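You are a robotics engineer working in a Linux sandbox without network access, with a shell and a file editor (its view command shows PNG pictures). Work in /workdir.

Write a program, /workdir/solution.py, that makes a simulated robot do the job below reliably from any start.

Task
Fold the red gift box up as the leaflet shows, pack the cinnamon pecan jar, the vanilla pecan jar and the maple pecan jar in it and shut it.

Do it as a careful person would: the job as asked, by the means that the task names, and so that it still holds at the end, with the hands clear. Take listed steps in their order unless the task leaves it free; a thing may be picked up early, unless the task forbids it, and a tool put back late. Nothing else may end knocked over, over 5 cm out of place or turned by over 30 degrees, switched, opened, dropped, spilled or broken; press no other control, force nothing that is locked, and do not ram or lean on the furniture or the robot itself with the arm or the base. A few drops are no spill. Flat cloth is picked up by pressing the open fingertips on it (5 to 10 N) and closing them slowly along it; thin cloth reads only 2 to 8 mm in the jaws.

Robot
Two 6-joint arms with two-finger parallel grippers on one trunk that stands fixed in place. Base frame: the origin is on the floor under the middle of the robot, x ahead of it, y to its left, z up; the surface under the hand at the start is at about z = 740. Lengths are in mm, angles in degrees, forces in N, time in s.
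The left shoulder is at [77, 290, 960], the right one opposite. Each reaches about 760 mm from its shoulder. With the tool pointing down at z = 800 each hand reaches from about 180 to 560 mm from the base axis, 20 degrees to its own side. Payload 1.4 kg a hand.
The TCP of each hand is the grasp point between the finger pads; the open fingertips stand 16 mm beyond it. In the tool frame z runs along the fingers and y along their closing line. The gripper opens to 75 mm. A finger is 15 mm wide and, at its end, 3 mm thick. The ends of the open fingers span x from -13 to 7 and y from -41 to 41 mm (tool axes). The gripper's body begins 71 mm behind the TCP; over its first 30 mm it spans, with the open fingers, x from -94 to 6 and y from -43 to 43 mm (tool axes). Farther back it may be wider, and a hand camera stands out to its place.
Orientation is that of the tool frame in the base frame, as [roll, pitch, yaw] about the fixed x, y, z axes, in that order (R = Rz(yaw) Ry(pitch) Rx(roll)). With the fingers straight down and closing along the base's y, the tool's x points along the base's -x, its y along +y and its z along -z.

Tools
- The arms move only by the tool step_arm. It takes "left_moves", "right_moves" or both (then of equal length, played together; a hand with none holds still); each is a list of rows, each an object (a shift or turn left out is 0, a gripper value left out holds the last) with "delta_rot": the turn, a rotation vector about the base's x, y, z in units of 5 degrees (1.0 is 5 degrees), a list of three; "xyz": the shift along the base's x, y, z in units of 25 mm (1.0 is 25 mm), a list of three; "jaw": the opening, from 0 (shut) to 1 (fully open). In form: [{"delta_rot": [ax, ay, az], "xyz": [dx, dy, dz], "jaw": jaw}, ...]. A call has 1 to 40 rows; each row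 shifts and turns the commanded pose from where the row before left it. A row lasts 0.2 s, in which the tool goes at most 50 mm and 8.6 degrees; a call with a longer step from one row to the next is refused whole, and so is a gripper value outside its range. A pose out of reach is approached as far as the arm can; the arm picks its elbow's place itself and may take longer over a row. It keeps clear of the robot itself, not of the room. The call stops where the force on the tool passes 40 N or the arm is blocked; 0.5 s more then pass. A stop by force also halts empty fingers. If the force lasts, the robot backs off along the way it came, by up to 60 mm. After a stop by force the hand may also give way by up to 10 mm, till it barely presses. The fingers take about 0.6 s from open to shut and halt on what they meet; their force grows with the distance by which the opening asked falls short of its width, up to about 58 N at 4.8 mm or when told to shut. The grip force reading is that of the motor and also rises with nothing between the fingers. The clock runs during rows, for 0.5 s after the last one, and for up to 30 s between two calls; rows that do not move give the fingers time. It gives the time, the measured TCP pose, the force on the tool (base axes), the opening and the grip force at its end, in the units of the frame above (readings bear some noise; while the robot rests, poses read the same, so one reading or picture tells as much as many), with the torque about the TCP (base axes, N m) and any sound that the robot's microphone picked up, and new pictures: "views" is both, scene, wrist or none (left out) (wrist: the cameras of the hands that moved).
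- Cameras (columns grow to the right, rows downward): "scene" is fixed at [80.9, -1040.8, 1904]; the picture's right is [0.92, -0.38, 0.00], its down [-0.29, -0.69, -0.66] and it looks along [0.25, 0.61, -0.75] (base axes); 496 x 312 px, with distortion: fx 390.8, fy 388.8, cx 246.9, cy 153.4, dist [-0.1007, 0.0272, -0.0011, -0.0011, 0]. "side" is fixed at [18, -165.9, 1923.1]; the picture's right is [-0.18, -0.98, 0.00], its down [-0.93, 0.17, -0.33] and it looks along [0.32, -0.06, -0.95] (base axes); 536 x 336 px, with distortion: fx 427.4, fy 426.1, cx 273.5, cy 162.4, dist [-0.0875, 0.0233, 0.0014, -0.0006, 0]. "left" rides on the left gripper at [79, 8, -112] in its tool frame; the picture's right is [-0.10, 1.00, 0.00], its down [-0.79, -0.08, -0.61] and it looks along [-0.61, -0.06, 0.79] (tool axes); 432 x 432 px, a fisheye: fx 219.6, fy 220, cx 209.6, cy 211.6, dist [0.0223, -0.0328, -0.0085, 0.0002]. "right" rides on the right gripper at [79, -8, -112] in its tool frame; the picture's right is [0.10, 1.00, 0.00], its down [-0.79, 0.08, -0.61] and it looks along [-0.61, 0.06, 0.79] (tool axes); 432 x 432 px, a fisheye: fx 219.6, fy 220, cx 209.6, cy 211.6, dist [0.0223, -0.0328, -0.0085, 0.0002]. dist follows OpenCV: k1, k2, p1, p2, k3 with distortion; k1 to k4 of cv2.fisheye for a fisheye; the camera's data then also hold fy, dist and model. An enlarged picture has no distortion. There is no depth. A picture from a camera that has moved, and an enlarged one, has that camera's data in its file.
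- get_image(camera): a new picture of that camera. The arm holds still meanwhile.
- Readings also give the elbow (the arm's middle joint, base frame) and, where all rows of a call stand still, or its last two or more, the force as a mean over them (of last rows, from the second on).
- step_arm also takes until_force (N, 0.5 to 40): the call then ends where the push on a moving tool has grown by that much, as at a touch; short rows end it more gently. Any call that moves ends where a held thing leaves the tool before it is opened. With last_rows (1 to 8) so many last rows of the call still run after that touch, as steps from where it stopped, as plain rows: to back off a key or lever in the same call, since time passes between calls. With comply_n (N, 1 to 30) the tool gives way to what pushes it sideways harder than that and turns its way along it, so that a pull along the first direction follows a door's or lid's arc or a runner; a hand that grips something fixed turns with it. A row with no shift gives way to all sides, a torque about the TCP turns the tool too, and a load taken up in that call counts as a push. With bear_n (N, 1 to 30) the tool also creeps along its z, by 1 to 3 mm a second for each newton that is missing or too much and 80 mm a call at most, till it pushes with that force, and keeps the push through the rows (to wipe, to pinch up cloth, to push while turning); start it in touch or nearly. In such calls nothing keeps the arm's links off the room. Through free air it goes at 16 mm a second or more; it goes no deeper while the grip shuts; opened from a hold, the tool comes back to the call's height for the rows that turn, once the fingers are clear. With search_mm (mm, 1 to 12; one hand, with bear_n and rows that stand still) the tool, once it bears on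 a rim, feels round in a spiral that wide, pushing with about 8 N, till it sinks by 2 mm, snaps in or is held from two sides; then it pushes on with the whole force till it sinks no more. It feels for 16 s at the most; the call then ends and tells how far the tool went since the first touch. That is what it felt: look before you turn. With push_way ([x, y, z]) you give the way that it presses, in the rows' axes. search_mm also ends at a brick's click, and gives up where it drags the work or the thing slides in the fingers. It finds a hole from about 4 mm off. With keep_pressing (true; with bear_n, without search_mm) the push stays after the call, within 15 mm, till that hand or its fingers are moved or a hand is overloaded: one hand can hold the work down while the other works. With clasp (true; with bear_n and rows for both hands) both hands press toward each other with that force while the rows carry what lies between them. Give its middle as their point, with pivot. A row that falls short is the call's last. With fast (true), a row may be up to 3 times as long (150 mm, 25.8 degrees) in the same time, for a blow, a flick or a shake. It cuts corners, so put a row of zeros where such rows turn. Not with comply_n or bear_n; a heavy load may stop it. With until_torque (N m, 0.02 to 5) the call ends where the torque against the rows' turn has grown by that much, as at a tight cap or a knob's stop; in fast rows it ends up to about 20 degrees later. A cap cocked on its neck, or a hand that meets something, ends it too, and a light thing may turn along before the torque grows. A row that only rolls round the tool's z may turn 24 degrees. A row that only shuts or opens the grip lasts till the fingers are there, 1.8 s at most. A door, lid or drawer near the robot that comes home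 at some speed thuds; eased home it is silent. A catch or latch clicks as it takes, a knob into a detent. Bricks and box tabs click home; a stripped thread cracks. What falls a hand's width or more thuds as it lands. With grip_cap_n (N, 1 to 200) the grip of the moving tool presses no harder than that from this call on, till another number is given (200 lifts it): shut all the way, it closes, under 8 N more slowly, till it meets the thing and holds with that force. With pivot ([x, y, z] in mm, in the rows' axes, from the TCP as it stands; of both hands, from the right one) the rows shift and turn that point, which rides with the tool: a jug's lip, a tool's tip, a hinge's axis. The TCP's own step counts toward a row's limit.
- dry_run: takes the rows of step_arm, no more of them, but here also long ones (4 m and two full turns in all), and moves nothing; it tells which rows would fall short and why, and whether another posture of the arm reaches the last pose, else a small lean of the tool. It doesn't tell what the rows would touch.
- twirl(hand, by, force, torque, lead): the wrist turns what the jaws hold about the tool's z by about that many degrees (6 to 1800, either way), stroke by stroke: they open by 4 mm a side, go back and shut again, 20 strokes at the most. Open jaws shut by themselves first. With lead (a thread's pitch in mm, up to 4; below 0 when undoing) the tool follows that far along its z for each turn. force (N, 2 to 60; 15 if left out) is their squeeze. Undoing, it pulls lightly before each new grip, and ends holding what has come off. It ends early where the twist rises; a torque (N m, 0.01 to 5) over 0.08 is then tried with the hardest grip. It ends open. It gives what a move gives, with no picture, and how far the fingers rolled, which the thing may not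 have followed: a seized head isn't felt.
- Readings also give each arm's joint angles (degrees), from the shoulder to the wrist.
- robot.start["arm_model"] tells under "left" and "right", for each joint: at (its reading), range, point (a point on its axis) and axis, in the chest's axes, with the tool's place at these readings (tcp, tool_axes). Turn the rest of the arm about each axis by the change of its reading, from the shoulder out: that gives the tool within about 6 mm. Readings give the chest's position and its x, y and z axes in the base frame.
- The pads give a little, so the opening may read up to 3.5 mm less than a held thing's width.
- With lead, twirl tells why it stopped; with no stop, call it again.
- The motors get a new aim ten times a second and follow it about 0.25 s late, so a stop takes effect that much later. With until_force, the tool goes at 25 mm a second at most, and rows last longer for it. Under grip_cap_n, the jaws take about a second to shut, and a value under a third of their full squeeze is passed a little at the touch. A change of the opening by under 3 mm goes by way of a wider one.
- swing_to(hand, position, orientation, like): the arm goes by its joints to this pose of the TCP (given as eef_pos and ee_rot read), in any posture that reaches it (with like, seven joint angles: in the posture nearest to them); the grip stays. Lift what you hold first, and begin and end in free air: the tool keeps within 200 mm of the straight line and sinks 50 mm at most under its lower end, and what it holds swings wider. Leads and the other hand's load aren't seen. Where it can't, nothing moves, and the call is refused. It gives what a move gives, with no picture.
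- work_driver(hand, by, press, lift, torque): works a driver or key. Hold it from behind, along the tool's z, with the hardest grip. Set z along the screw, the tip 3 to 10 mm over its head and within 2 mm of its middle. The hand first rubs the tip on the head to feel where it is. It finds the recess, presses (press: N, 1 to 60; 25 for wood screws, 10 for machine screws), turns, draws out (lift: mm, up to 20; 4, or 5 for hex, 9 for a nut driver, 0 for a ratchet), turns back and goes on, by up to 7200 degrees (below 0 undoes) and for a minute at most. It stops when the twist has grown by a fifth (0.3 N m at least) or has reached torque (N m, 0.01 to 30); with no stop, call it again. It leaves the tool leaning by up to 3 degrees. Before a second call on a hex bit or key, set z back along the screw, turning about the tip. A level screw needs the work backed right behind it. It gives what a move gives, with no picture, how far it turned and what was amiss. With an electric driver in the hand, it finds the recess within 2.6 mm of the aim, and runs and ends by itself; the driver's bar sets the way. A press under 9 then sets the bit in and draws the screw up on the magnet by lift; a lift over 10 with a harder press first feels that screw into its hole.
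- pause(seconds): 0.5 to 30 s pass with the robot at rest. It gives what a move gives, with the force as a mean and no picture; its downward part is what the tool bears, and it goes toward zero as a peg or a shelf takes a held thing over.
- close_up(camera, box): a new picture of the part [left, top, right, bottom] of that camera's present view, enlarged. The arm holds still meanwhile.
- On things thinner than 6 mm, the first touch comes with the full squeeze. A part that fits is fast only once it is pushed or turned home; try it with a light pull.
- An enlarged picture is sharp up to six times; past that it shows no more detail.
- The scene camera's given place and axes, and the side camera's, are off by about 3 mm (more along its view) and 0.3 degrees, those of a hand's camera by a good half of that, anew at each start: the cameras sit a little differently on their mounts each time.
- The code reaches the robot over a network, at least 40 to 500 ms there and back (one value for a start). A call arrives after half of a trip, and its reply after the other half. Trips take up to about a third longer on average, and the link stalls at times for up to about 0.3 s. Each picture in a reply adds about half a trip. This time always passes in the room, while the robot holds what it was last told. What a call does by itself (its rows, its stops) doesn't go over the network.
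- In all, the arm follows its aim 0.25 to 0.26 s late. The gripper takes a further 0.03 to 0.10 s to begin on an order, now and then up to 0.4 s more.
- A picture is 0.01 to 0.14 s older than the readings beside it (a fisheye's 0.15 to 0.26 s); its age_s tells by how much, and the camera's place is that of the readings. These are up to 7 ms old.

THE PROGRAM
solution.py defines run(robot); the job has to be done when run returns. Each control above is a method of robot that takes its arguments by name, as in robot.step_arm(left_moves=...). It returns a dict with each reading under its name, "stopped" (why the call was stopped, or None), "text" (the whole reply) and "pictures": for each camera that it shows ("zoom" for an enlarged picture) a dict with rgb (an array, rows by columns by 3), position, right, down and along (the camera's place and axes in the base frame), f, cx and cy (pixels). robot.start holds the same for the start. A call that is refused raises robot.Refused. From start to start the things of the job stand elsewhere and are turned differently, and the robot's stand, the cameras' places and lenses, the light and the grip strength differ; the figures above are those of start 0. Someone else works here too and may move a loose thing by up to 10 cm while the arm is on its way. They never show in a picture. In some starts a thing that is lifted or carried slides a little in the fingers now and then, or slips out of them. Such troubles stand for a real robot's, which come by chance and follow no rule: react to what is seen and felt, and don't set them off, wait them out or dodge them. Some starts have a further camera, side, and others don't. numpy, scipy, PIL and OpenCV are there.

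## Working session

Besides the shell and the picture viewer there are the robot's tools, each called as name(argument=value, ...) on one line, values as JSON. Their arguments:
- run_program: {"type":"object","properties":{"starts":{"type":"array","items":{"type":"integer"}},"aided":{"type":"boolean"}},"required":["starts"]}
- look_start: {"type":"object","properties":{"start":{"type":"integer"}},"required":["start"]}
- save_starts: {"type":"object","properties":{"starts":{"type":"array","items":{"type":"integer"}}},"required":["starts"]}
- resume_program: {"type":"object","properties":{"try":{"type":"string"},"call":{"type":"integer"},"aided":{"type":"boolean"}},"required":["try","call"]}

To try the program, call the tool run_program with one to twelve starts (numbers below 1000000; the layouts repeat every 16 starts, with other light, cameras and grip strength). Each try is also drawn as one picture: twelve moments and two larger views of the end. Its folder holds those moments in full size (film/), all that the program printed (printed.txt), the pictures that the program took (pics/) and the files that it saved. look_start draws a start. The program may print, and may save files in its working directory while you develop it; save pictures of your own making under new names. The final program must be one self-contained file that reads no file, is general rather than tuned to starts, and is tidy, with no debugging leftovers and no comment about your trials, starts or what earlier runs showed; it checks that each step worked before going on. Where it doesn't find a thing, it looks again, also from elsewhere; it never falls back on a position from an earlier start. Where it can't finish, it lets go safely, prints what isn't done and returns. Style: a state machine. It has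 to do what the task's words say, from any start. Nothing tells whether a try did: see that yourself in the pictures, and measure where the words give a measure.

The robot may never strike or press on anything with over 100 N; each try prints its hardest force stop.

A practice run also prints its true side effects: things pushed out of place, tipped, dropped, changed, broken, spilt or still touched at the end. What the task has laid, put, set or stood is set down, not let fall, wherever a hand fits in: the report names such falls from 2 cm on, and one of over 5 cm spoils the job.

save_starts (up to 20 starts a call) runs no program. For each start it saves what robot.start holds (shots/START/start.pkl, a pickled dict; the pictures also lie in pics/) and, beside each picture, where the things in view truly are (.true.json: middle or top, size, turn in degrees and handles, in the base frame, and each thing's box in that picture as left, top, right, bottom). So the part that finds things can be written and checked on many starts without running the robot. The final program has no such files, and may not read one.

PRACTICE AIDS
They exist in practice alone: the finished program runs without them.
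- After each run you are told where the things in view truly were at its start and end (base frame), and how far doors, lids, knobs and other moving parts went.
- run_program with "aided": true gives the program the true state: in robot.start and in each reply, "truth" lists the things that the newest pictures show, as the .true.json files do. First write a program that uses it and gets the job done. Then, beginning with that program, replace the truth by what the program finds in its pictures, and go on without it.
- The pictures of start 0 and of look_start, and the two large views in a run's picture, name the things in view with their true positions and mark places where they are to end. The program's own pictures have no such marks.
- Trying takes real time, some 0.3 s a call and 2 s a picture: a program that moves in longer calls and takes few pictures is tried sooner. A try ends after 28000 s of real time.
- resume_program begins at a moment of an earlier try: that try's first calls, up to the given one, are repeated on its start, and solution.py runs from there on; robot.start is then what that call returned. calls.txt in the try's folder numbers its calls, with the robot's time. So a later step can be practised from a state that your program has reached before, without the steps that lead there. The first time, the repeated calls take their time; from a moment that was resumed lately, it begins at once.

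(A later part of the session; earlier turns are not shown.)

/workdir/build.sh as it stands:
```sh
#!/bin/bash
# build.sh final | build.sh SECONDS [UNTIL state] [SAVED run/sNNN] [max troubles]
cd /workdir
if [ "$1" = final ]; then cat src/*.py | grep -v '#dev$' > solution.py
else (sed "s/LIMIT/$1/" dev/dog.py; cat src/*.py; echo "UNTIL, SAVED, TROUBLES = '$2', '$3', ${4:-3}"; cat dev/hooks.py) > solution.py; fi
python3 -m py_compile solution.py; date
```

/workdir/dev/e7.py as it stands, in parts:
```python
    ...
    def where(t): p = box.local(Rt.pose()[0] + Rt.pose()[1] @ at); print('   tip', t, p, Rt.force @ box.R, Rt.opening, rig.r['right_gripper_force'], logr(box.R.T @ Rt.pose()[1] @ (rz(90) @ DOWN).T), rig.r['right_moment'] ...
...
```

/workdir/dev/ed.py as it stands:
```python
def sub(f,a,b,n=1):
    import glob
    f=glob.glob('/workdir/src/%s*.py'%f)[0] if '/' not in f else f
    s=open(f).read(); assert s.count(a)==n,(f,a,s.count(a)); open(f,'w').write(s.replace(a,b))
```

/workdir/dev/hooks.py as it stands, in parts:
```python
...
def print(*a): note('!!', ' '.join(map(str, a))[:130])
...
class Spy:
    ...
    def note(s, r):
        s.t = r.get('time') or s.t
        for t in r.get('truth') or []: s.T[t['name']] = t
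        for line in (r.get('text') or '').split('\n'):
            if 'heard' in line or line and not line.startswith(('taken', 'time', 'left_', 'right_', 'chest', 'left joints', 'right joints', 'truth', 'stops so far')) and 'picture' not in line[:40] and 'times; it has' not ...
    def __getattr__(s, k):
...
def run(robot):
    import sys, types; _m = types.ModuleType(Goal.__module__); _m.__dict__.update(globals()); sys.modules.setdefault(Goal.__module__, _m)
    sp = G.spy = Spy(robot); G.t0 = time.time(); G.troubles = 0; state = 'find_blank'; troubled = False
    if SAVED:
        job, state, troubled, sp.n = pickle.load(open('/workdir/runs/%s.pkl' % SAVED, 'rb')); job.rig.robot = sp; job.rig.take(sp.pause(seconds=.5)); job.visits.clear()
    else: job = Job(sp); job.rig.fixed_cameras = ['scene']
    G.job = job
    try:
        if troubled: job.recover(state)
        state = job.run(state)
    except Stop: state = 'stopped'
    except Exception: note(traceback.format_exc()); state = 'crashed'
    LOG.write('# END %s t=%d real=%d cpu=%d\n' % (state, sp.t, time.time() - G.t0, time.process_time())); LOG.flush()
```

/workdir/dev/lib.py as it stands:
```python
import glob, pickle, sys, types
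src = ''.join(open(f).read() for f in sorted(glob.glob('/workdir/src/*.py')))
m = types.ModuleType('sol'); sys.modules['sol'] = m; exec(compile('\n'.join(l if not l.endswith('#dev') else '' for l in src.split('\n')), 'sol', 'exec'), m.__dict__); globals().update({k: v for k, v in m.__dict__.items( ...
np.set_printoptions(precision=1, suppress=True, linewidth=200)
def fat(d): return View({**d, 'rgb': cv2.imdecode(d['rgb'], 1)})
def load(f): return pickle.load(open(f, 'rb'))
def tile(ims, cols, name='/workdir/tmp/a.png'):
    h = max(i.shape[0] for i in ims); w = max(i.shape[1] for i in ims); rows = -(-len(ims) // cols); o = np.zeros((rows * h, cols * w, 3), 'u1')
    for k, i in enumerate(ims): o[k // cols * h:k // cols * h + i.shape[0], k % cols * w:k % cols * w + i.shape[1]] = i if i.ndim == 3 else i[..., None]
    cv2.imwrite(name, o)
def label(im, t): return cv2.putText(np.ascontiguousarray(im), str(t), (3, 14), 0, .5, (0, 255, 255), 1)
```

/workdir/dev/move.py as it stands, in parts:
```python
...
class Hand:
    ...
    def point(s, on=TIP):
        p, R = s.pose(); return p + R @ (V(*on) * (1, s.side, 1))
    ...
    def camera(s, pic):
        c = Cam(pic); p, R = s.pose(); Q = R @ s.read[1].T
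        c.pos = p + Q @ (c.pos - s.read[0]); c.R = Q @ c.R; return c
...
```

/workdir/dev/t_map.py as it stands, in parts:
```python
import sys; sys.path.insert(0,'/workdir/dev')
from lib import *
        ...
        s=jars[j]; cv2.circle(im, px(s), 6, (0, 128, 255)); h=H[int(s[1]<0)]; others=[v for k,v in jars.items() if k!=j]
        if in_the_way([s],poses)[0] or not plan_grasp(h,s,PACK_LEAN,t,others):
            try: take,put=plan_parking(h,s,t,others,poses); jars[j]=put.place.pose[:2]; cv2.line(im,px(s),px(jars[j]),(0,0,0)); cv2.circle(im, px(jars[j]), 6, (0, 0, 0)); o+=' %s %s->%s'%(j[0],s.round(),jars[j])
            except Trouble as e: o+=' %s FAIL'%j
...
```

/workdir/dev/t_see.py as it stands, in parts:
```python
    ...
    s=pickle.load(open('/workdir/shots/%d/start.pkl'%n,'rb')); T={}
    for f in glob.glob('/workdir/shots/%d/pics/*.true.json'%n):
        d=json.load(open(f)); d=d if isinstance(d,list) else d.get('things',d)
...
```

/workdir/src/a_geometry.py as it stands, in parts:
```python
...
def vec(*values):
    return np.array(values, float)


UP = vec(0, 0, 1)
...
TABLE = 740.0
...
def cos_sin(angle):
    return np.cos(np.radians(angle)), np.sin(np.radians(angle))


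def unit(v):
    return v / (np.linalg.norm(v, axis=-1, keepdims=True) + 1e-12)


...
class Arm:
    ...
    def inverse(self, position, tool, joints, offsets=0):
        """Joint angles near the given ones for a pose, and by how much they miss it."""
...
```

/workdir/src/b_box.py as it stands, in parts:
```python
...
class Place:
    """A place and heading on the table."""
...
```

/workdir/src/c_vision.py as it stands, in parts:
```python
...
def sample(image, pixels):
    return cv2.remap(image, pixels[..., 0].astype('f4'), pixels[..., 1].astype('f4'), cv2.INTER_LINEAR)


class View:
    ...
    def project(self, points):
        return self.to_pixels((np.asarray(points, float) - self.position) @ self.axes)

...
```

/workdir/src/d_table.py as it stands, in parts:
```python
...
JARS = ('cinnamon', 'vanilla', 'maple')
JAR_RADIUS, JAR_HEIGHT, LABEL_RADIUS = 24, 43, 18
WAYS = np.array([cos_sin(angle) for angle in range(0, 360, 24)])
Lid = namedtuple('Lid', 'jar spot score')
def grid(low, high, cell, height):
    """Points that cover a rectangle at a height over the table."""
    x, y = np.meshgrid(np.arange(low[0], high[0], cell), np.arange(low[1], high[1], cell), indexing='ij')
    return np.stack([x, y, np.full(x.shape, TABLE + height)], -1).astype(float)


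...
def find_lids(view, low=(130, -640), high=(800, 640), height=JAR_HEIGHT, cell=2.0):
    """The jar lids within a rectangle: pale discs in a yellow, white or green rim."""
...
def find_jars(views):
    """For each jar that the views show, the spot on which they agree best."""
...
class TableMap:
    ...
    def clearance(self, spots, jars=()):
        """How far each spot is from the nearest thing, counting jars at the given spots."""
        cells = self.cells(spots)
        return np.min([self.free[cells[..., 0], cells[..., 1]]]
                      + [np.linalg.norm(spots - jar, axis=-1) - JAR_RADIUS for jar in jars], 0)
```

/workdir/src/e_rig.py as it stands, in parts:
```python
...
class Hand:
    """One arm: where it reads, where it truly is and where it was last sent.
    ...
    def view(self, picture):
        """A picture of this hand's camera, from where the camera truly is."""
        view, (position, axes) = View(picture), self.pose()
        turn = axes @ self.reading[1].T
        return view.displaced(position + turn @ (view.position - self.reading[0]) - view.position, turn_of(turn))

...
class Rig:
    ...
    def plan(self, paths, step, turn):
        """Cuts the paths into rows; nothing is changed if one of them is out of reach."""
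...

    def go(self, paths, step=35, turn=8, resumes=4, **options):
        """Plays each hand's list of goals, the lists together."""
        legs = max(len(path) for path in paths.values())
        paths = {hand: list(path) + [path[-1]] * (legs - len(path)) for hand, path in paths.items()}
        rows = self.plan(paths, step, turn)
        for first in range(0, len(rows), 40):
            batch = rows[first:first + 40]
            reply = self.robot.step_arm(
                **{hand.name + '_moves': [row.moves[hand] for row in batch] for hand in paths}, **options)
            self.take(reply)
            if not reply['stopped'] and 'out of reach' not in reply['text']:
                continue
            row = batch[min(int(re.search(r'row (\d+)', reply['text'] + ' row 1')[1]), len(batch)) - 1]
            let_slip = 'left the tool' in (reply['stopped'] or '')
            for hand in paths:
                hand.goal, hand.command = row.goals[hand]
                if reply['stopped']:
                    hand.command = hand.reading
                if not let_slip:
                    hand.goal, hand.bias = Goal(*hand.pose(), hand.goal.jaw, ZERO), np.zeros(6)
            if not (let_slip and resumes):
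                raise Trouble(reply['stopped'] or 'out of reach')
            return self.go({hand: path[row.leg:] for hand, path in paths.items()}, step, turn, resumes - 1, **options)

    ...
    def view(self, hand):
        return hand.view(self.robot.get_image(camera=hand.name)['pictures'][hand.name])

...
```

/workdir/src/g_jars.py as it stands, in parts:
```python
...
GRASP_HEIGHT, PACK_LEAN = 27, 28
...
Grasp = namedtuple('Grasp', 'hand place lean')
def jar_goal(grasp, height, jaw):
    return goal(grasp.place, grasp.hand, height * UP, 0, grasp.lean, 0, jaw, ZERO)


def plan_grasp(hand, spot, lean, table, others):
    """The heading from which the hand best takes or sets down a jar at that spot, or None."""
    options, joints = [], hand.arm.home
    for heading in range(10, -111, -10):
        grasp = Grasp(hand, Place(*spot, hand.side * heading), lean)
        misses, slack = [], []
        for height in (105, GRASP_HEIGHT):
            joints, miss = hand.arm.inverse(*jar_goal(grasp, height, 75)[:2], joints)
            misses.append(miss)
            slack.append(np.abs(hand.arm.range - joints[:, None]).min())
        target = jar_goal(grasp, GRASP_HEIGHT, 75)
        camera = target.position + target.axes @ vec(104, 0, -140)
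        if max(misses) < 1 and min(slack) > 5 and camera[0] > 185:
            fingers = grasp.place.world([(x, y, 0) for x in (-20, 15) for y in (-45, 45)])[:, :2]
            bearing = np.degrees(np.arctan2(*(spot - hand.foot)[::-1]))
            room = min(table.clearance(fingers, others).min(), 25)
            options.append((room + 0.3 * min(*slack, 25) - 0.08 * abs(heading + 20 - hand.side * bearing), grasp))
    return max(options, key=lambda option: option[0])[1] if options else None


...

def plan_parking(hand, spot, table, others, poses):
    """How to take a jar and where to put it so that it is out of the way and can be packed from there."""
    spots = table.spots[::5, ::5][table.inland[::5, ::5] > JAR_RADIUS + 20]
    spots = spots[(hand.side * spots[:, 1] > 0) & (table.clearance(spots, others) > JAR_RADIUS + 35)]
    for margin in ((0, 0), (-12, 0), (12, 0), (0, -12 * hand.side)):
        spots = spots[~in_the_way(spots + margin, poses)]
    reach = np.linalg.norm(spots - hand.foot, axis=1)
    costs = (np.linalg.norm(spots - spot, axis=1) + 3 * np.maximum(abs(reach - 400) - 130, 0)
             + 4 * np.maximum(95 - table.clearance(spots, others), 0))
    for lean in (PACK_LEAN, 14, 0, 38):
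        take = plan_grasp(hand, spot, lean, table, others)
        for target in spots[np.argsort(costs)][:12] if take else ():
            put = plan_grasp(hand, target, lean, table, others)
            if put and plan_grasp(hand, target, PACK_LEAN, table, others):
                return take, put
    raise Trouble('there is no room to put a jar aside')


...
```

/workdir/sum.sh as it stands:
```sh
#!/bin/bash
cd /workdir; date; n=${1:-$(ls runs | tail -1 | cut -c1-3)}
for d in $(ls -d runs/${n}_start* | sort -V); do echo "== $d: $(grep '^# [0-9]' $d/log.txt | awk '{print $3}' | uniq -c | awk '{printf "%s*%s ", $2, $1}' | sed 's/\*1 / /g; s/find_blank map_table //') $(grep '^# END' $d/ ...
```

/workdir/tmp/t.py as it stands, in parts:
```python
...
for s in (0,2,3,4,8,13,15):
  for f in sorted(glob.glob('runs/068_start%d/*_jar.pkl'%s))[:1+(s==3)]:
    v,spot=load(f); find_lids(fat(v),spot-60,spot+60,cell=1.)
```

```bash
cd /workdir; python3 - <<'E'
import sys; sys.path.insert(0,'dev')
from ed import sub
sub('d',"""    label, rim = ring(view.rgb, LABEL_RADIUS - 4), ring(view.rgb, JAR_RADIUS - 3)
    paper = np.median(label, 0)
    even = np.sort(label.min(1))[2] > 0.78 * paper.min() and ring(view.rgb, 6)[:, 1].mean() > 0.75 * paper[1]
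""","""    label, rim = ring(view.rgb, LABEL_RADIUS - 3.5), ring(view.rgb, JAR_RADIUS - 3)
    paper = np.median(label, 0)
    even = np.sort(label.min(1))[3] > 0.78 * paper.min() and np.sort(ring(view.rgb, 8)[:, 1])[9] > 0.8 * paper[1]
""")
sub('d',"max(0.72 * paper.max(), 0.95 * view.table_pallor)","max(0.62 * paper.max(), 0.8 * view.table_pallor)")
sub('d',"""    if green > 0.65:
        return 'cinnamon' if blue < 0.82 * green else 'vanilla'
    return None
""","""    if blue < 0.82 * green:
        return 'cinnamon' if green > 0.5 else None
    return 'vanilla' if green > 0.65 else None
""")
sub('d',"""    pale = cv2.blur(sample(view.rgb, view.project(points)).min(-1), (2, 2))

    def ring(radius):
        return""","""    top, skirt = (cv2.blur(sample(view.rgb, view.project(points - drop * UP)).min(-1), (2, 2))
                  for drop in (0, LID_HEIGHT))

    def ring(pale, radius):
        return""")
sub('d',"""    for radius in (LABEL_RADIUS, JAR_RADIUS):
        inner, outer = ring(radius - 3.5), ring(radius + 3.5)
""","""    for radius, around in ((LABEL_RADIUS, top), (JAR_RADIUS, np.minimum(top, skirt))):
        inner, outer = np.maximum(ring(top, radius - 3.5), ring(top, radius - 2)), ring(around, radius + 3)
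""")
sub('d',"nuts, top = sample","nuts, paper = sample"); sub('d',"0.6 * top else","0.6 * paper else")
sub('d',"JAR_RADIUS, JAR_HEIGHT, LABEL_RADIUS = 24, 43, 18","JAR_RADIUS, JAR_HEIGHT, LID_HEIGHT, LABEL_RADIUS = 24, 43, 11, 18")
E
cat > dev/t_jar.py <<'E'
import sys,re,json; sys.path.insert(0,'/workdir/dev')
from lib import *
def truth(s):
    T={}
    for f in glob.glob('/workdir/shots/%d/pics/*.true.json'%(s%16)):
        j=json.load(open(f))
        for t in j if isinstance(j,list) else j.get('things') or j.get('truth'):
            if 'pecan' in t['name']: T[t['name'].split()[0]]=vec(*t['centre'][:2])
    return T
for d in sorted(sum((glob.glob('/workdir/runs/'+a) for a in sys.argv[1:]),[])):
    s=int(d.split('start')[1]); T=truth(s); e=vec(*map(int,re.search(r'err (\S+)',open(d+'/log.txt').read())[1].split(',')[:2])); o=''
    vs=[fat(v) for v in load(sorted(glob.glob(d+'/*_survey.pkl'))[0])]; L=[l for v in vs for l in find_lids(v)]; J=find_jars(vs)
    for j in JARS:
        g=[l for l in L if l.jar==j and np.linalg.norm(l.spot-e-T[j])<28]; b=[l for l in L if l.jar==j and np.linalg.norm(l.spot-e-T[j])>=28]
        o+=' %s %d/%.2f%s %s'%(j[0],len(g),sum(l.score for l in g),' FP%d/%.2f'%(len(b),max(l.score for l in b)) if b else '',(J[j]-e-T[j]).round().astype(int) if j in J else None)
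    o+=' |'
    for f in sorted(glob.glob(d+'/*_jar.pkl'))[:2]:
        v,spot=load(f); o+=' '+','.join('%s%s%.2f'%(l.jar[0],(l.spot-e-T[l.jar]).round().astype(int),l.score) for l in find_lids(fat(v),spot-130,spot+130,cell=1.))+';'
    print(s,o.replace('[ ','[').replace('  ',' '))
E
python3 dev/t_jar.py '067*' '068*'
```

```text
9  c 4/1.33 [-3 3] v 4/0.93 FP32/0.26 [-4 3] m 2/0.59 [-2 -7] | c[-1 -3]0.17,v[-109  13]0.03,v[-2 -1]0.26; m[-2 -3]0.52,v[-237 -486]0.08;
0  c 3/0.77 [-3 4] v 2/0.30 FP39/0.31 [ 55 -806] m 1/0.14 [0 -4] | c[-2 1]0.14; c[-1 0]0.14;
1  c 3/0.57 [-2 5] v 4/0.85 FP31/0.37 [-4 3] m 2/1.00 [1 0] |
12  c 3/1.10 [-1 1] v 3/0.38 FP33/0.26 [0 0] m 1/0.14 [0 -4] |
13  c 4/0.89 [-2 2] v 2/0.36 FP41/0.32 [161 -576] m 1/0.50 [-1 -2] | c[-3 1]0.14; c[-3 4]0.14;
15  c 5/1.59 [0 2] v 4/0.95 FP34/0.18 [-2 0] m 2/0.66 [1 -2] | c[-1 1]0.47,v[-250 -58]0.02,v[-215 -31]0.02,v[-211 -24]0.03; c[0 2]0.46,v[-212 -22]0.03,v[-209 -13]0.02,v[-204 -21]0.03,v[-142  48]0.03;
2  c 3/0.82 [-4 4] v 5/0.81 FP31/0.24 [-6 3] m 3/0.63 [5 -4] | c[1 -1]0.46,v[-26 -99]0.05,v[0 3]0.28; c[1 1]0.45,v[0 4]0.28,v[ 84 -179]0.07;
3  c 4/0.99 [-5 4] v 3/0.57 FP40/0.24 [-4 -6] m 3/1.38 [2 -1] | c[-4 3]0.40,v[-83 -101]0.02,v[-62 -70]0.02,v[-59 -64]0.02,v[-4 3]0.07; m[4 0]0.51,v[-52 -587]0.07,v[ 34 -662]0.10,v[ 39 -670]0.15,v[ 47 -664]0.11,v[ 49 -675]0.06,v[ 61 -650]0.07,v[102 -669]0.02,v[111 -535]0.08,v[122 -449]0.09,v[126 -440]0.07,v[149 -591]0.06;
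4  c 3/0.66 [0 1] v 4/0.90 FP36/0.23 [0 -9] m 2/0.61 [-2 -4] | c[0 3]0.49,v[-25  6]0.11,v[-16  4]0.07,v[-2 7]0.18,v[3 22]0.07,v[5 18]0.07; c[3 1]0.50,v[0 5]0.17,v[3 19]0.08,v[31 108]0.12;
5  c 3/1.18 [1 1] v 3/0.44 FP44/0.28 [2 3] m 3/1.16 [-1 -2] | m[-1 2]0.51;
6  c 3/0.80 [-1 2] v 5/1.20 FP18/0.22 [-1 1] m 2/0.59 [2 -2] |
7  c 4/1.16 [-4 3] v 5/0.80 FP31/0.10 [-6 2] m 3/0.68 [0 -2] | m[-26 -88]0.16,v[-240 -736]0.04;
8  c 4/1.17 [-3 3] v 4/0.76 FP42/0.31 [263 -710] m 2/0.31 [2 1] | c[-3 0]0.48,v[-39 117]0.02; c[-3 2]0.49,v[-39 112]0.02,v[-38 124]0.02,v[-37 116]0.02;
```

```bash
cd /workdir; python3 - <<'E'
import sys; sys.path.insert(0,'dev')
from ed import sub
sub('d',"""                flank = middle + JAR_RADIUS * unit((view.position - middle) * (1, 1, 0)) - 28 * UP
                nuts, paper = sample(view.rgb[..., 1], view.project([[flank, middle + vec(12, 0, 0)]]))[0]
                lids.append(Lid(jar, middle[:2], weights.max() * (1 if nuts < 0.6 * paper else 0.3)))
""","""                lids.append(Lid(jar, middle[:2], weights.max() * (1 if shows_nuts(view, middle) else 0.3)))
""")
sub('d',"def find_lids(","""def shows_nuts(view, middle):
    \"\"\"Whether there is brown under the lid at that point.\"\"\"
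    flank = middle + 16 * unit((view.position - middle) * (1, 1, 0))
    red, green, blue = sample(view.rgb, view.project([flank - np.outer((22, 27, 32), UP)]))[0].T
    return bool(((green < 125) & (red > 1.1 * green) & (red < 1.9 * green)).any())


def find_lids(""")
sub('d',"return 'vanilla' if green > 0.65 else None","return 'vanilla' if green > 0.75 and paper.min() > view.table_pallor else None")
E
cat > tmp/t.py <<'E'
import sys; sys.argv=['x']; exec(open('dev/t_jar.py').read())
F=[];Tt=[]
for d in glob.glob('runs/068*'):
    s=int(d.split('start')[1]); T=truth(s)
    for v in [fat(v) for v in load(sorted(glob.glob(d+'/*_survey.pkl'))[0])]:
        for l in find_lids(v):
            if l.jar=='vanilla': (F if np.linalg.norm(l.spot-T[l.jar])>30 else Tt).append((l.score,label(sample(v.rgb,v.project(grid(l.spot-50,l.spot+50,1,43))).astype('u1')[:100,:100,::-1],'%.2f'%l.score)))
F.sort(key=lambda x:-x[0]); Tt.sort(key=lambda x:-x[0]); print(len(F),len(Tt)); tile([f[1] for f in F[:120:5]+Tt[::2][:24]],12)
E
python3 tmp/t.py
```

```text
318 44
```

View /workdir/tmp/a.png

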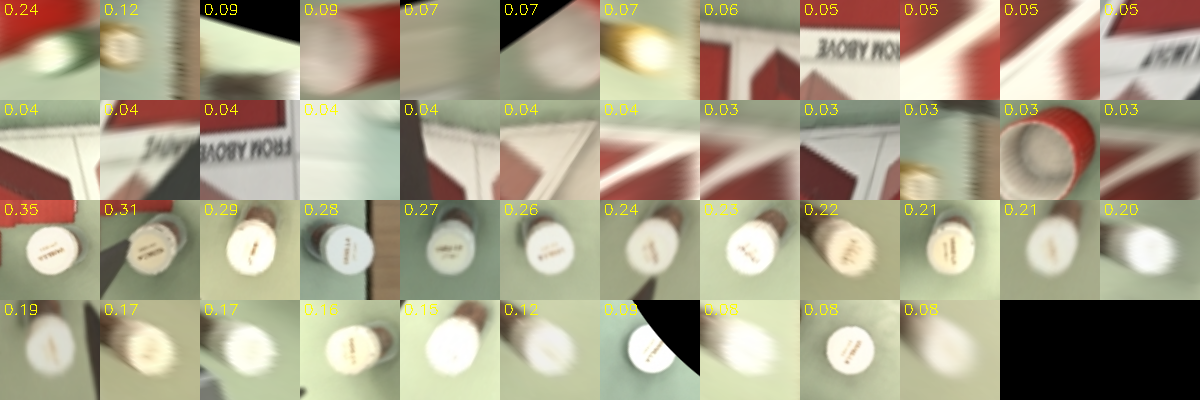

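```bash
cd /workdir; python3 - <<'E'
import sys; sys.path.insert(0,'dev')
from ed import sub
sub('d',"""    lids = []
    for radius, around in ((LABEL_RADIUS, top), (JAR_RADIUS, np.minimum(top, skirt))):
        inner, outer = np.maximum(ring(top, radius - 3.5), ring(top, radius - 2)), ring(around, radius + 3)
        contrast = np.sort((inner - outer) / (inner + 40), 0)[2]
""","""    lids, to_camera = [], unit(view.position - points)
    near_side = np.einsum('wk,xyk->wxy', WAYS, to_camera[..., :2]) > 0
    for radius, near in ((LABEL_RADIUS, top), (JAR_RADIUS, skirt)):
        inner = np.maximum(ring(top, radius - 3.5), ring(top, radius - 2))
        outer = np.where(near_side, ring(near, radius + 3), ring(top, radius + 3))
        contrast = np.sort((inner - outer) / (inner + 40), 0)[2] * (to_camera[..., 2] > 0.45)
""")
sub('d',"sum(lid.score for lid in group)","sum(lid.score ** 2 for lid in group)")
sub('d',"[lid.score for lid in best]","[lid.score ** 2 for lid in best]")
sub('d',"lids = [lid for view in views for lid in find_lids(view)]","lids = [lid for view in views for lid in find_lids(view) if lid.score > 0.06]")
E
sed -i 's/for l in find_lids(v)\]; J/for l in find_lids(v) if l.score>.06]; J/' dev/t_jar.py; python3 dev/t_jar.py '067*' '068*'; grep -n "^30\b\|^ *30[ .:]" runs/068_start12/calls.txt | cut -c1-400
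```

```text
9  c 4/1.33 [-3 3] v 3/0.76 [-5 6] m 2/0.28 [-2 -6] | c[-1 -3]0.17,v[-111  12]0.02,v[-109  14]0.03,v[-2 -1]0.26; m[-2 -3]0.52;
0  c 3/0.77 [-3 5] v 2/0.30 [-5 2] m 1/0.14 [0 -4] | c[-2 1]0.46; c[-1 0]0.46;
1  c 2/0.39 [-2 8] v 3/0.69 [-3 7] m 2/0.65 [1 2] |
12  c 3/1.10 [-1 1] v 3/0.38 [0 0] m 1/0.14 [0 -4] |
13  c 3/1.27 [-3 3] v 2/0.36 [-3 3] m 1/0.15 [-1 -2] | c[-3 1]0.48; c[-3 4]0.48;
15  c 4/1.44 [0 4] v 3/0.77 [0 5] m 2/0.66 [1 -1] | c[-1 1]0.47; c[0 2]0.46;
2  c 4/0.99 [-3 4] v 3/0.64 FP1/0.08 [-4 5] m 3/0.90 [4 -4] | c[1 -1]0.46,v[1 3]0.28; c[1 1]0.45,v[1 4]0.28;
3  c 3/0.84 [-6 4] v 2/0.38 [-3 4] m 3/1.38 [2 -1] | c[-4 3]0.40,v[-83 -101]0.02,v[-3 2]0.25; m[4 0]0.51;
4  c 3/0.98 [-1 2] v 3/0.95 [-1 2] m 2/0.61 [-2 -4] | c[0 3]0.49,v[-25  6]0.11,v[0 4]0.18; c[3 1]0.50,v[1 2]0.16;
5  c 3/1.18 [1 1] v 2/0.15 [2 3] m 3/0.35 [-1 -2] | m[-1 2]0.51;
6  c 3/0.80 [-1 2] v 3/0.77 [-1 2] m 2/0.59 [2 -2] |
7  c 4/1.16 [-4 4] v 3/0.59 [-6 5] m 3/0.73 [0 -2] | m[-26 -88]0.52;
8  c 3/1.32 [-4 3] v 3/0.80 [-3 5] m 2/0.31 [2 1] | c[-3 0]0.48; c[-3 2]0.49;
30:30 37.2 s step_arm
```

```bash
cd /workdir; grep -l dry_run runs/*/calls.txt dev/*.py | head; grep -h -i -E "would|dry" runs/0[0-5]*/log.txt runs/00*/printed.txt 2>/dev/null | cut -c1-260 | sed 's/[0-9.]\+/N/g' | sort | uniq -c | sort -rn | head -6; grep -h "out of reach" runs/0[0-5]*/log.txt | sed 's/[0-9.]\+/N/g' | cut -c1-200| sort | uniq -c | sort -rn | head -4
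cat > tmp/t.py <<'E'
import sys; sys.path.insert(0,'dev')
from lib import *
st=load('shots/9/start.pkl'); h=Hand('left',st)
for lean in (28,38,45,52):
  o=[]
  for z in (27,85,105):
    for r in range(500,800,5):
        g=jar_goal(Grasp(h,Place(*(h.foot+r*vec(*cos_sin(-22))),-20),lean),z,0); q,m=h.arm.inverse(g.position,g.axes,h.joints)
        if m>1 or np.abs(h.arm.range-q[:,None]).min()<5: o.append(r); break
  print(lean,o)
E
python3 tmp/t.py
```

```text
     13    > N right hand out of reach, approached as far as the arm can: row N (row N: the arm would meet the robot's body; short by N mm and N degrees)
     10    > N right hand out of reach, approached as far as the arm can: row N (row N: the arm would meet the other arm; short by N mm and N degrees)
      2    > N left hand out of reach, approached as far as the arm can: row N (row N: the arm would meet the other arm; short by N mm and N degrees)
      1    > N left hand out of reach, approached as far as the arm can: row N (row N: the arm would meet the robot's body; short by N mm and N degrees)
     13    > N right hand out of reach, approached as far as the arm can: row N (row N: the arm would meet the robot's body; short by N mm and N degrees)
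     10    > N right hand out of reach, approached as far as the arm can: row N (row N: the arm would meet the other arm; short by N mm and N degrees)
      5 TROUBLE out of reach
      2    > N left hand out of reach, approached as far as the arm can: row N (row N: the arm would meet the other arm; short by N mm and N degrees)
28 [615, 605, 600]
38 [655, 645, 645]
45 [680, 675, 670]
52 [700, 700, 700]
```

```bash
cd /workdir; python3 - <<'E'
import sys; sys.path.insert(0,'dev')
from ed import sub
sub('e',"""    def go(self, paths,""","""    def reaches(self, hand, path):
        \"\"\"Whether the hand can go along the path without meeting the robot.\"\"\"
        double = copy.copy(hand)
        try:
            moves = [row.moves[double] for row in self.plan({double: path}, 200, 45)]
            return 'short by' not in self.robot.dry_run(**{hand.name + '_moves': moves})['text']
        except (Trouble, self.robot.Refused):
            return False

    def go(self, paths,""")
sub('g',"def plan_grasp(hand, spot, lean, table, others):","def plan_grasp(rig, hand, spot, lean, table, others):")
sub('g',"for height in (105, GRASP_HEIGHT):","for height in (90, GRASP_HEIGHT):")
sub('g',"""        if max(misses) < 1 and min(slack) > 5 and camera[0] > 185:
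""","""        camera_free = camera[2] > TABLE + 60 or table.clearance(camera[:2], others) > 35
        if max(misses) < 1 and min(slack) > 5 and camera_free:
""")
sub('g',"""    return max(options, key=lambda option: option[0])[1] if options else None
""","""    return next((grasp for _, grasp in sorted(options, key=lambda option: -option[0])
                 if rig.reaches(hand, [jar_goal(grasp, height, 75) for height in (110, GRASP_HEIGHT - 8)])), None)
""")
sub('g',"def plan_parking(hand,","def plan_parking(rig, hand,")
sub('g',"= plan_grasp(hand,","= plan_grasp(rig, hand,",2)
sub('g',"and plan_grasp(hand,","and plan_grasp(rig, hand,")
sub('g',"(PACK_LEAN, 14, 0, 38)","(PACK_LEAN, 14, 0, 38, -14, 45, 49)")
sub('i',"plan_grasp(hand,","plan_grasp(self.rig, hand,",2)
sub('i',"grasp = plan_grasp(self.rig,","grasp = plan_grasp(rig,")
sub('i',"plan_parking(hand,","plan_parking(self.rig, hand,")
sub('dev/t_map.py',"plan_grasp(h,","plan_grasp(R,h,"); sub('dev/t_map.py',"plan_parking(h,","plan_parking(R,h,"); sub('dev/t_map.py',"ims=[]\n","ims=[]; R=types.SimpleNamespace(reaches=lambda *a:True)\n")
sub('dev/hooks.py',"line[:75])","line.replace('out of reach, approached as far as the arm can', 'OOR').split(' (the readings')[0][:150])")
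E
sed -i 's/grep -A1 -E/grep -A1 -E/' sum.sh; ./build.sh 2000 "" "" 4
```

```text
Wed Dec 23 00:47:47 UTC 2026
```

run_program(starts=[1,4,7,9,12], aided=true)

```text
start 1: the program ran to its end; ended at 142 s after 130 calls; force stops 0; side effects: none; picture: runs/069_start1/film.png
truly, at the start (base frame, mm): red gift box middle [404.0, -176.0, 741.0], turned -65.0 degrees; cinnamon pecan jar middle [677.0, 51.0, 761.0], turned -100.0 degrees; red gift box inside top [408.0, -174.0, 743.0], turned -65.0 degrees; vanilla pecan jar middle [485.0, 178.0, 761.0], turned 94.0 degrees; maple pecan jar middle [304.0, -457.0, 761.0], turned 18.0 degrees; red gift box front wall middle [324.0, -214.0, 741.0], turned to 0.0 degrees (shut 90.0, open 0.0); red gift box right front ear middle [378.0, -327.0, 741.0], turned to -0.0 degrees (shut 90.0, open 0.0); large flame ring middle [305.0, 230.0, 749.0], turned -81.0 degrees; red gift box left front ear middle [271.0, -101.0, 741.0], turned to -0.0 degrees (shut 90.0, open 0.0); red gift box right outer wall middle [462.0, -299.0, 741.0], turned to -0.0 degrees (shut 90.0, open 0.0); red gift box left outer wall middle [346.0, -53.0, 741.0], turned to -0.0 degrees (shut 90.0, open 0.0); red gift box back wall middle [485.0, -138.0, 741.0], turned to -0.0 degrees (shut 90.0, open 0.0); red gift box right wall top middle [478.0, -331.0, 741.0], turned to 0.0 degrees (shut 90.0, open 0.0); red gift box left wall top middle [330.0, -21.0, 741.0], turned to 0.0 degrees (shut 90.0, open 0.0); red gift box right back ear middle [537.0, -251.0, 741.0], turned to 0.0 degrees (shut 90.0, open 0.0); red gift box right inner wall middle [493.0, -363.0, 741.0], turned to 0.0 degrees (shut 90.0, open 0.0)
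truly, at the end (base frame, mm): red gift box middle [404.0, -176.0, 741.0], turned -65.0 degrees; cinnamon pecan jar middle [677.0, 51.0, 761.0], turned -100.0 degrees; red gift box inside top [408.0, -174.0, 743.0], turned -65.0 degrees; vanilla pecan jar middle [485.0, 178.0, 761.0], turned 94.0 degrees; maple pecan jar middle [304.0, -457.0, 761.0], turned 18.0 degrees; red gift box right front ear middle [378.0, -327.0, 741.0], turned to -0.0 degrees (shut 90.0, open 0.0); red gift box right outer wall middle [462.0, -299.0, 741.0], turned to -0.0 degrees (shut 90.0, open 0.0); red gift box left inner wall middle [315.0, 11.0, 741.0], turned to 0.0 degrees (shut 90.0, open 0.0); red gift box right wall top middle [478.0, -331.0, 741.0], turned to 0.0 degrees (shut 90.0, open 0.0); red gift box front wall middle [324.0, -214.0, 741.0], turned to 0.0 degrees (shut 90.0, open 0.0); red gift box left back ear middle [429.0, -26.0, 741.0], turned to 0.0 degrees (shut 90.0, open 0.0); red gift box left wall top middle [330.0, -21.0, 741.0], turned to 0.0 degrees (shut 90.0, open 0.0); red gift box right inner wall middle [493.0, -363.0, 741.0], turned to 0.0 degrees (shut 90.0, open 0.0); red gift box left outer wall middle [346.0, -53.0, 741.0], turned to -0.0 degrees (shut 90.0, open 0.0); red gift box left lid wing middle [514.0, 4.0, 741.0], turned to 0.0 degrees (shut 90.0, open 0.0); large flame ring middle [305.0, 230.0, 749.0], turned -81.0 degrees
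truly, parts that move: red gift box front wall turns from 90 (shut) to 0 (open) degrees: 0 at the start, 0 to 0 on the way, 0 at the end; red gift box right front ear turns from 90 (shut) to 0 (open) degrees: -0 at the start, -0 to -0 on the way, -0 at the end; red gift box left front ear turns from 90 (shut) to 0 (open) degrees: -0 at the start, -0 to -0 on the way, -0 at the end; red gift box right outer wall turns from 90 (shut) to 0 (open) degrees: -0 at the start, -0 to -0 on the way, -0 at the end; red gift box left outer wall turns from 90 (shut) to 0 (open) degrees: -0 at the start, -0 to -0 on the way, -0 at the end; red gift box back wall turns from 90 (shut) to 0 (open) degrees: -0 at the start, -0 to -0 on the way, -0 at the end; red gift box right wall top turns from 90 (shut) to 0 (open) degrees: 0 at the start, 0 to 0 on the way, 0 at the end; red gift box left wall top turns from 90 (shut) to 0 (open) degrees: 0 at the start, 0 to 0 on the way, 0 at the end

start 4: the program ran to its end; ended at 180 s after 160 calls; force stops 1, the hardest at 45 N; side effects: gift box is still touched; gift box front is still touched; picture: runs/069_start4/film.png
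truly, at the start (base frame, mm): red gift box middle [312.0, 64.0, 741.0], turned -91.0 degrees; cinnamon pecan jar middle [411.0, 401.0, 761.0], turned 44.0 degrees; red gift box inside top [316.0, 64.0, 743.0], turned -91.0 degrees; vanilla pecan jar middle [394.0, 294.0, 761.0], turned -68.0 degrees; maple pecan jar middle [328.0, -422.0, 761.0], turned -39.0 degrees; red gift box left back ear middle [402.0, 187.0, 741.0], turned to 0.0 degrees (shut 90.0, open 0.0); red gift box left wall top middle [316.0, 236.0, 741.0], turned to 0.0 degrees (shut 90.0, open 0.0); red gift box left inner wall middle [316.0, 271.0, 741.0], turned to 0.0 degrees (shut 90.0, open 0.0); red gift box left outer wall middle [315.0, 200.0, 741.0], turned to -0.0 degrees (shut 90.0, open 0.0); red gift box right outer wall middle [309.0, -72.0, 741.0], turned to -0.0 degrees (shut 90.0, open 0.0); red gift box right front ear middle [222.0, -59.0, 741.0], turned to -0.0 degrees (shut 90.0, open 0.0); red gift box right wall top middle [308.0, -108.0, 741.0], turned to 0.0 degrees (shut 90.0, open 0.0); red gift box left lid wing middle [491.0, 176.0, 741.0], turned to 0.0 degrees (shut 90.0, open 0.0); red gift box right inner wall middle [307.0, -143.0, 741.0], turned to 0.0 degrees (shut 90.0, open 0.0); red gift box left front ear middle [227.0, 191.0, 741.0], turned to -0.0 degrees (shut 90.0, open 0.0); red gift box right back ear middle [397.0, -63.0, 741.0], turned to 0.0 degrees (shut 90.0, open 0.0)
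truly, at the end (base frame, mm): red gift box middle [419.0, 84.0, 742.0], turned -91.0 degrees; cinnamon pecan jar middle [437.0, 468.0, 761.0], turned 49.0 degrees; red gift box inside top [423.0, 84.0, 743.0], turned -91.0 degrees; vanilla pecan jar middle [522.0, 298.0, 761.0], turned -68.0 degrees; maple pecan jar middle [328.0, -422.0, 761.0], turned -39.0 degrees; red gift box front wall middle [330.0, 86.0, 742.0], turned to 0.2 degrees (shut 90.0, open 0.0); red gift box right front ear middle [328.0, -39.0, 742.0], turned to 0.5 degrees (shut 90.0, open 0.0); red gift box left inner wall middle [424.0, 291.0, 742.0], turned to 0.1 degrees (shut 90.0, open 0.0); red gift box right outer wall middle [415.0, -52.0, 742.0], turned to 0.3 degrees (shut 90.0, open 0.0); red gift box left wall top middle [423.0, 256.0, 742.0], turned to 0.7 degrees (shut 90.0, open 0.0); red gift box right wall top middle [415.0, -88.0, 742.0], turned to 0.7 degrees (shut 90.0, open 0.0); red gift box left outer wall middle [422.0, 220.0, 742.0], turned to 0.1 degrees (shut 90.0, open 0.0); red gift box left front ear middle [334.0, 211.0, 742.0], turned to 0.2 degrees (shut 90.0, open 0.0); red gift box back wall middle [508.0, 82.0, 742.0], turned to -0.0 degrees (shut 90.0, open 0.0); red gift box left back ear middle [509.0, 207.0, 742.0], turned to 0.1 degrees (shut 90.0, open 0.0); red gift box right inner wall middle [414.0, -123.0, 742.0], turned to -0.1 degrees (shut 90.0, open 0.0)
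truly, parts that move: red gift box left back ear turns from 90 (shut) to 0 (open) degrees: 0 at the start, 0 to 0.1 on the way, 0.1 at the end; red gift box left wall top turns from 90 (shut) to 0 (open) degrees: 0 at the start, 0 to 0.9 on the way, 0.7 at the end; red gift box left inner wall turns from 90 (shut) to 0 (open) degrees: 0 at the start, 0 to 0.1 on the way, 0.1 at the end; red gift box left outer wall turns from 90 (shut) to 0 (open) degrees: -0 at the start, -0 to 0.2 on the way, 0.1 at the end; red gift box right outer wall turns from 90 (shut) to 0 (open) degrees: -0 at the start, -0 to 0.4 on the way, 0.3 at the end; red gift box right front ear turns from 90 (shut) to 0 (open) degrees: -0 at the start, -0 to 0.5 on the way, 0.5 at the end; red gift box right wall top turns from 90 (shut) to 0 (open) degrees: 0 at the start, 0 to 1 on the way, 0.7 at the end; red gift box left lid wing turns from 90 (shut) to 0 (open) degrees: 0 at the start, 0 to 0 on the way, 0 at the end

start 7: the program ran to its end; ended at 302 s after 210 calls; force stops 1, the hardest at 45 N; side effects: gift box back is still touched; gift box left back ear is still touched; picture: runs/069_start7/film.png
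truly, at the start (base frame, mm): red gift box middle [407.0, -108.0, 741.0], turned -49.0 degrees; cinnamon pecan jar middle [450.0, 256.0, 761.0], turned -38.0 degrees; red gift box inside top [410.0, -105.0, 743.0], turned -49.0 degrees; vanilla pecan jar middle [566.0, 241.0, 761.0], turned -128.0 degrees; maple pecan jar middle [343.0, -402.0, 761.0], turned -28.0 degrees; red gift box left inner wall middle [271.0, 49.0, 741.0], turned to -0.0 degrees (shut 90.0, open 0.0); large flame ring middle [355.0, 180.0, 749.0], turned -81.0 degrees; red gift box left wall top middle [295.0, 22.0, 741.0], turned to -0.0 degrees (shut 90.0, open 0.0); red gift box left back ear middle [391.0, 44.0, 741.0], turned to 0.0 degrees (shut 90.0, open 0.0); red gift box left outer wall middle [318.0, -5.0, 741.0], turned to -0.0 degrees (shut 90.0, open 0.0); red gift box left lid wing middle [464.0, 96.0, 741.0], turned to 0.0 degrees (shut 90.0, open 0.0); red gift box left front ear middle [259.0, -71.0, 741.0], turned to -0.0 degrees (shut 90.0, open 0.0); red gift box front wall middle [341.0, -166.0, 741.0], turned to 0.0 degrees (shut 90.0, open 0.0); red gift box back wall middle [475.0, -49.0, 741.0], turned to -0.0 degrees (shut 90.0, open 0.0); red gift box lid middle [541.0, 8.0, 741.0], turned to -0.0 degrees (shut 90.0, open 0.0); red gift box right front ear middle [423.0, -259.0, 741.0], turned to -0.0 degrees (shut 90.0, open 0.0)
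truly, at the end (base frame, mm): red gift box middle [360.0, -142.0, 742.0], turned -91.0 degrees; cinnamon pecan jar middle [450.0, 256.0, 761.0], turned -38.0 degrees; red gift box inside top [364.0, -142.0, 743.0], turned -91.0 degrees; vanilla pecan jar middle [566.0, 241.0, 761.0], turned -128.0 degrees; maple pecan jar middle [338.0, -498.0, 761.0], turned -38.0 degrees; red gift box left back ear middle [451.0, -19.0, 742.0], turned to 1.0 degrees (shut 90.0, open 0.0); red gift box left outer wall middle [363.0, -6.0, 742.0], turned to 0.1 degrees (shut 90.0, open 0.0); red gift box left wall top middle [364.0, 30.0, 742.0], turned to -0.0 degrees (shut 90.0, open 0.0); red gift box left lid wing middle [539.0, -30.0, 742.0], turned to 1.2 degrees (shut 90.0, open 0.0); red gift box left inner wall middle [365.0, 65.0, 742.0], turned to -0.0 degrees (shut 90.0, open 0.0); red gift box left front ear middle [330.0, -38.0, 773.0], turned to 81.2 degrees (shut 90.0, open 0.0); red gift box right inner wall middle [356.0, -349.0, 743.0], turned to 1.0 degrees (shut 90.0, open 0.0); red gift box back wall middle [449.0, -144.0, 741.0], turned to 0.0 degrees (shut 90.0, open 0.0); red gift box right wall top middle [357.0, -314.0, 742.0], turned to 0.9 degrees (shut 90.0, open 0.0); red gift box right outer wall middle [357.0, -278.0, 742.0], turned to -0.0 degrees (shut 90.0, open 0.0); red gift box lid middle [537.0, -146.0, 742.0], turned to 0.0 degrees (shut 90.0, open 0.0)
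truly, parts that move: red gift box left inner wall turns from 90 (shut) to 0 (open) degrees: -0 at the start, -0 to -0 on the way, -0 at the end; red gift box left wall top turns from 90 (shut) to 0 (open) degrees: -0 at the start, -0 to -0 on the way, -0 at the end; red gift box left back ear turns from 90 (shut) to 0 (open) degrees: 0 at the start, -0.1 to 1.3 on the way, 1 at the end; red gift box left outer wall turns from 90 (shut) to 0 (open) degrees: -0 at the start, -0 to 1.1 on the way, 0.1 at the end; red gift box left lid wing turns from 90 (shut) to 0 (open) degrees: 0 at the start, 0 to 1.2 on the way, 1.2 at the end; red gift box left front ear turns from 90 (shut) to 0 (open) degrees: -0 at the start, -43.1 to 158 on the way, 81.2 at the end; red gift box front wall turns from 90 (shut) to 0 (open) degrees: 0 at the start, 0 to 151.8 on the way, 88.6 at the end; red gift box back wall turns from 90 (shut) to 0 (open) degrees: -0 at the start, -0.1 to 1.8 on the way, 0 at the end

start 9: the program ran to its end; ended at 571 s after 366 calls; force stops 0; side effects: gift box right inner is still touched; picture: runs/069_start9/film.png
truly, at the start (base frame, mm): red gift box middle [388.0, 30.0, 741.0], turned -82.0 degrees; cinnamon pecan jar middle [518.0, 240.0, 761.0], turned -59.0 degrees; red gift box inside top [392.0, 31.0, 743.0], turned -82.0 degrees; vanilla pecan jar middle [604.0, 217.0, 761.0], turned 11.0 degrees; maple pecan jar middle [361.0, -273.0, 761.0], turned -90.0 degrees; red gift box right front ear middle [319.0, -106.0, 741.0], turned to -0.0 degrees (shut 90.0, open 0.0); red gift box right outer wall middle [407.0, -104.0, 741.0], turned to -0.0 degrees (shut 90.0, open 0.0); red gift box front wall middle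 [300.0, 18.0, 741.0], turned to 0.0 degrees (shut 90.0, open 0.0); red gift box right wall top middle [412.0, -140.0, 741.0], turned to 0.0 degrees (shut 90.0, open 0.0); red gift box right inner wall middle [417.0, -175.0, 741.0], turned to 0.0 degrees (shut 90.0, open 0.0); red gift box right back ear middle [492.0, -81.0, 741.0], turned to 0.0 degrees (shut 90.0, open 0.0); large flame ring middle [355.0, 380.0, 749.0], turned -81.0 degrees; red gift box back wall middle [476.0, 43.0, 741.0], turned to -0.0 degrees (shut 90.0, open 0.0); red gift box left front ear middle [284.0, 142.0, 741.0], turned to -0.0 degrees (shut 90.0, open 0.0); red gift box left outer wall middle [369.0, 165.0, 741.0], turned to -0.0 degrees (shut 90.0, open 0.0); red gift box right lid wing middle [579.0, -60.0, 741.0], turned to 0.0 degrees (shut 90.0, open 0.0)
truly, at the end (base frame, mm): red gift box middle [312.0, 195.0, 741.0], turned -136.0 degrees; cinnamon pecan jar middle [518.0, 240.0, 761.0], turned -59.0 degrees; red gift box inside top [315.0, 192.0, 743.0], turned -136.0 degrees; vanilla pecan jar middle [581.0, 345.0, 761.0], turned 21.0 degrees; maple pecan jar middle [359.0, -351.0, 761.0], turned -100.0 degrees; red gift box right lid wing middle [329.0, 10.0, 823.0], turned to 1.1 degrees (shut 90.0, open 0.0); red gift box left inner wall middle [398.0, 277.0, 814.0], turned to 72.6 degrees (shut 90.0, open 0.0); red gift box tuck flap middle [456.0, 46.0, 879.0], turned to -1.2 degrees (shut 90.0, open 0.0); red gift box left front ear middle [359.0, 294.0, 777.0], turned to 84.1 degrees (shut 90.0, open 0.0); red gift box left wall top middle [417.0, 296.0, 795.0], turned to 27.7 degrees (shut 90.0, open 0.0); red gift box front wall middle [268.0, 240.0, 773.0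], turned to 77.6 degrees (shut 90.0, open 0.0); red gift box left outer wall middle [401.0, 281.0, 767.0], turned to 49.9 degrees (shut 90.0, open 0.0); red gift box lid middle [413.0, 91.0, 823.0], turned to -0.9 degrees (shut 90.0, open 0.0); red gift box left back ear middle [430.0, 222.0, 781.0], turned to 80.8 degrees (shut 90.0, open 0.0); large flame ring middle [355.0, 380.0, 749.0], turned -81.0 degrees; red gift box right back ear middle [283.0, 80.0, 781.0], turned to 88.0 degrees (shut 90.0, open 0.0)
truly, parts that move: red gift box right front ear turns from 90 (shut) to 0 (open) degrees: -0 at the start, -27.8 to 162.5 on the way, 83.9 at the end; red gift box right outer wall turns from 90 (shut) to 0 (open) degrees: -0 at the start, -0.4 to 86.4 on the way, 31.2 at the end; red gift box front wall turns from 90 (shut) to 0 (open) degrees: 0 at the start, 0 to 148 on the way, 77.6 at the end; red gift box right wall top turns from 90 (shut) to 0 (open) degrees: 0 at the start, -3.4 to 8.7 on the way, -1 at the end; red gift box right inner wall turns from 90 (shut) to 0 (open) degrees: 0 at the start, 0 to 45.7 on the way, 15.2 at the end; red gift box right back ear turns from 90 (shut) to 0 (open) degrees: 0 at the start, 0 to 172 on the way, 88 at the end; red gift box back wall turns from 90 (shut) to 0 (open) degrees: -0 at the start, -0.5 to 91.1 on the way, 43.2 at the end; red gift box left front ear turns from 90 (shut) to 0 (open) degrees: -0 at the start, -27.8 to 161 on the way, 84.1 at the end

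start 12: the program ran to its end; ended at 618 s after 410 calls; force stops 0; side effects: none; picture: runs/069_start12/film.png
truly, at the start (base frame, mm): red gift box middle [346.0, 105.0, 741.0], turned 142.0 degrees; cinnamon pecan jar middle [531.0, 373.0, 761.0], turned 173.0 degrees; red gift box inside top [343.0, 102.0, 743.0], turned 142.0 degrees; vanilla pecan jar middle [393.0, 445.0, 761.0], turned -38.0 degrees; maple pecan jar middle [207.0, -441.0, 761.0], turned -162.0 degrees; red gift box lid middle [236.0, -33.0, 741.0], turned to -0.0 degrees (shut 90.0, open 0.0); red gift box back wall middle [290.0, 35.0, 741.0], turned to -0.0 degrees (shut 90.0, open 0.0); red gift box right front ear middle [302.0, 251.0, 741.0], turned to -0.0 degrees (shut 90.0, open 0.0); red gift box left lid wing middle [327.0, -105.0, 741.0], turned to 0.0 degrees (shut 90.0, open 0.0); large flame ring middle [255.0, 330.0, 749.0], turned -81.0 degrees; red gift box tuck flap middle [184.0, -99.0, 741.0], turned to -0.0 degrees (shut 90.0, open 0.0); red gift box left back ear middle [389.0, -41.0, 741.0], turned to 0.0 degrees (shut 90.0, open 0.0); red gift box front wall middle [401.0, 175.0, 741.0], turned to 0.0 degrees (shut 90.0, open 0.0); red gift box right lid wing middle [145.0, 39.0, 741.0], turned to 0.0 degrees (shut 90.0, open 0.0); red gift box right outer wall middle [239.0, 190.0, 741.0], turned to -0.0 degrees (shut 90.0, open 0.0); red gift box right back ear middle [193.0, 114.0, 741.0], turned to 0.0 degrees (shut 90.0, open 0.0)
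truly, at the end (base frame, mm): red gift box middle [375.0, 45.0, 742.0], turned -91.0 degrees; cinnamon pecan jar middle [531.0, 373.0, 761.0], turned 173.0 degrees; red gift box inside top [379.0, 45.0, 743.0], turned -91.0 degrees; vanilla pecan jar middle [393.0, 445.0, 761.0], turned -38.0 degrees; maple pecan jar middle [257.0, -481.0, 761.0], turned -172.0 degrees; red gift box right inner wall middle [373.0, -132.0, 812.0], turned to 17.4 degrees (shut 90.0, open 0.0); red gift box left inner wall middle [376.0, 226.0, 809.0], turned to 18.4 degrees (shut 90.0, open 0.0); red gift box right wall top middle [373.0, -112.0, 784.0], turned to -0.6 degrees (shut 90.0, open 0.0); red gift box left wall top middle [376.0, 204.0, 782.0], turned to -0.1 degrees (shut 90.0, open 0.0); red gift box right front ear middle [329.0, -62.0, 779.0], turned to 72.3 degrees (shut 90.0, open 0.0); red gift box left front ear middle [332.0, 148.0, 779.0], turned to 84.7 degrees (shut 90.0, open 0.0); red gift box right outer wall middle [373.0, -83.0, 762.0], turned to 38.5 degrees (shut 90.0, open 0.0); red gift box left outer wall middle [376.0, 175.0, 761.0], turned to 35.7 degrees (shut 90.0, open 0.0); red gift box right back ear middle [461.0, -55.0, 767.0], turned to 91.4 degrees (shut 90.0, open 0.0); red gift box left back ear middle [463.0, 144.0, 767.0], turned to 90.3 degrees (shut 90.0, open 0.0); red gift box front wall middle [307.0, 46.0, 772.0], turned to 69.8 degrees (shut 90.0, open 0.0)
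truly, parts that move: red gift box lid turns from 90 (shut) to 0 (open) degrees: -0 at the start, -0 to 0.4 on the way, 0 at the end; red gift box back wall turns from 90 (shut) to 0 (open) degrees: -0 at the start, -0.3 to 4.1 on the way, 0 at the end; red gift box right front ear turns from 90 (shut) to 0 (open) degrees: -0 at the start, -26.7 to 125.4 on the way, 72.3 at the end; red gift box left lid wing turns from 90 (shut) to 0 (open) degrees: 0 at the start, 0 to 0.5 on the way, 0.4 at the end; red gift box tuck flap turns from 90 (shut) to 0 (open) degrees: -0 at the start, -0 to 0.5 on the way, 0.4 at the end; red gift box left back ear turns from 90 (shut) to 0 (open) degrees: 0 at the start, 0 to 172 on the way, 90.3 at the end; red gift box front wall turns from 90 (shut) to 0 (open) degrees: 0 at the start, 0 to 147.6 on the way, 69.8 at the end; red gift box right lid wing turns from 90 (shut) to 0 (open) degrees: 0 at the start, 0 to 0.5 on the way, 0.4 at the end
```

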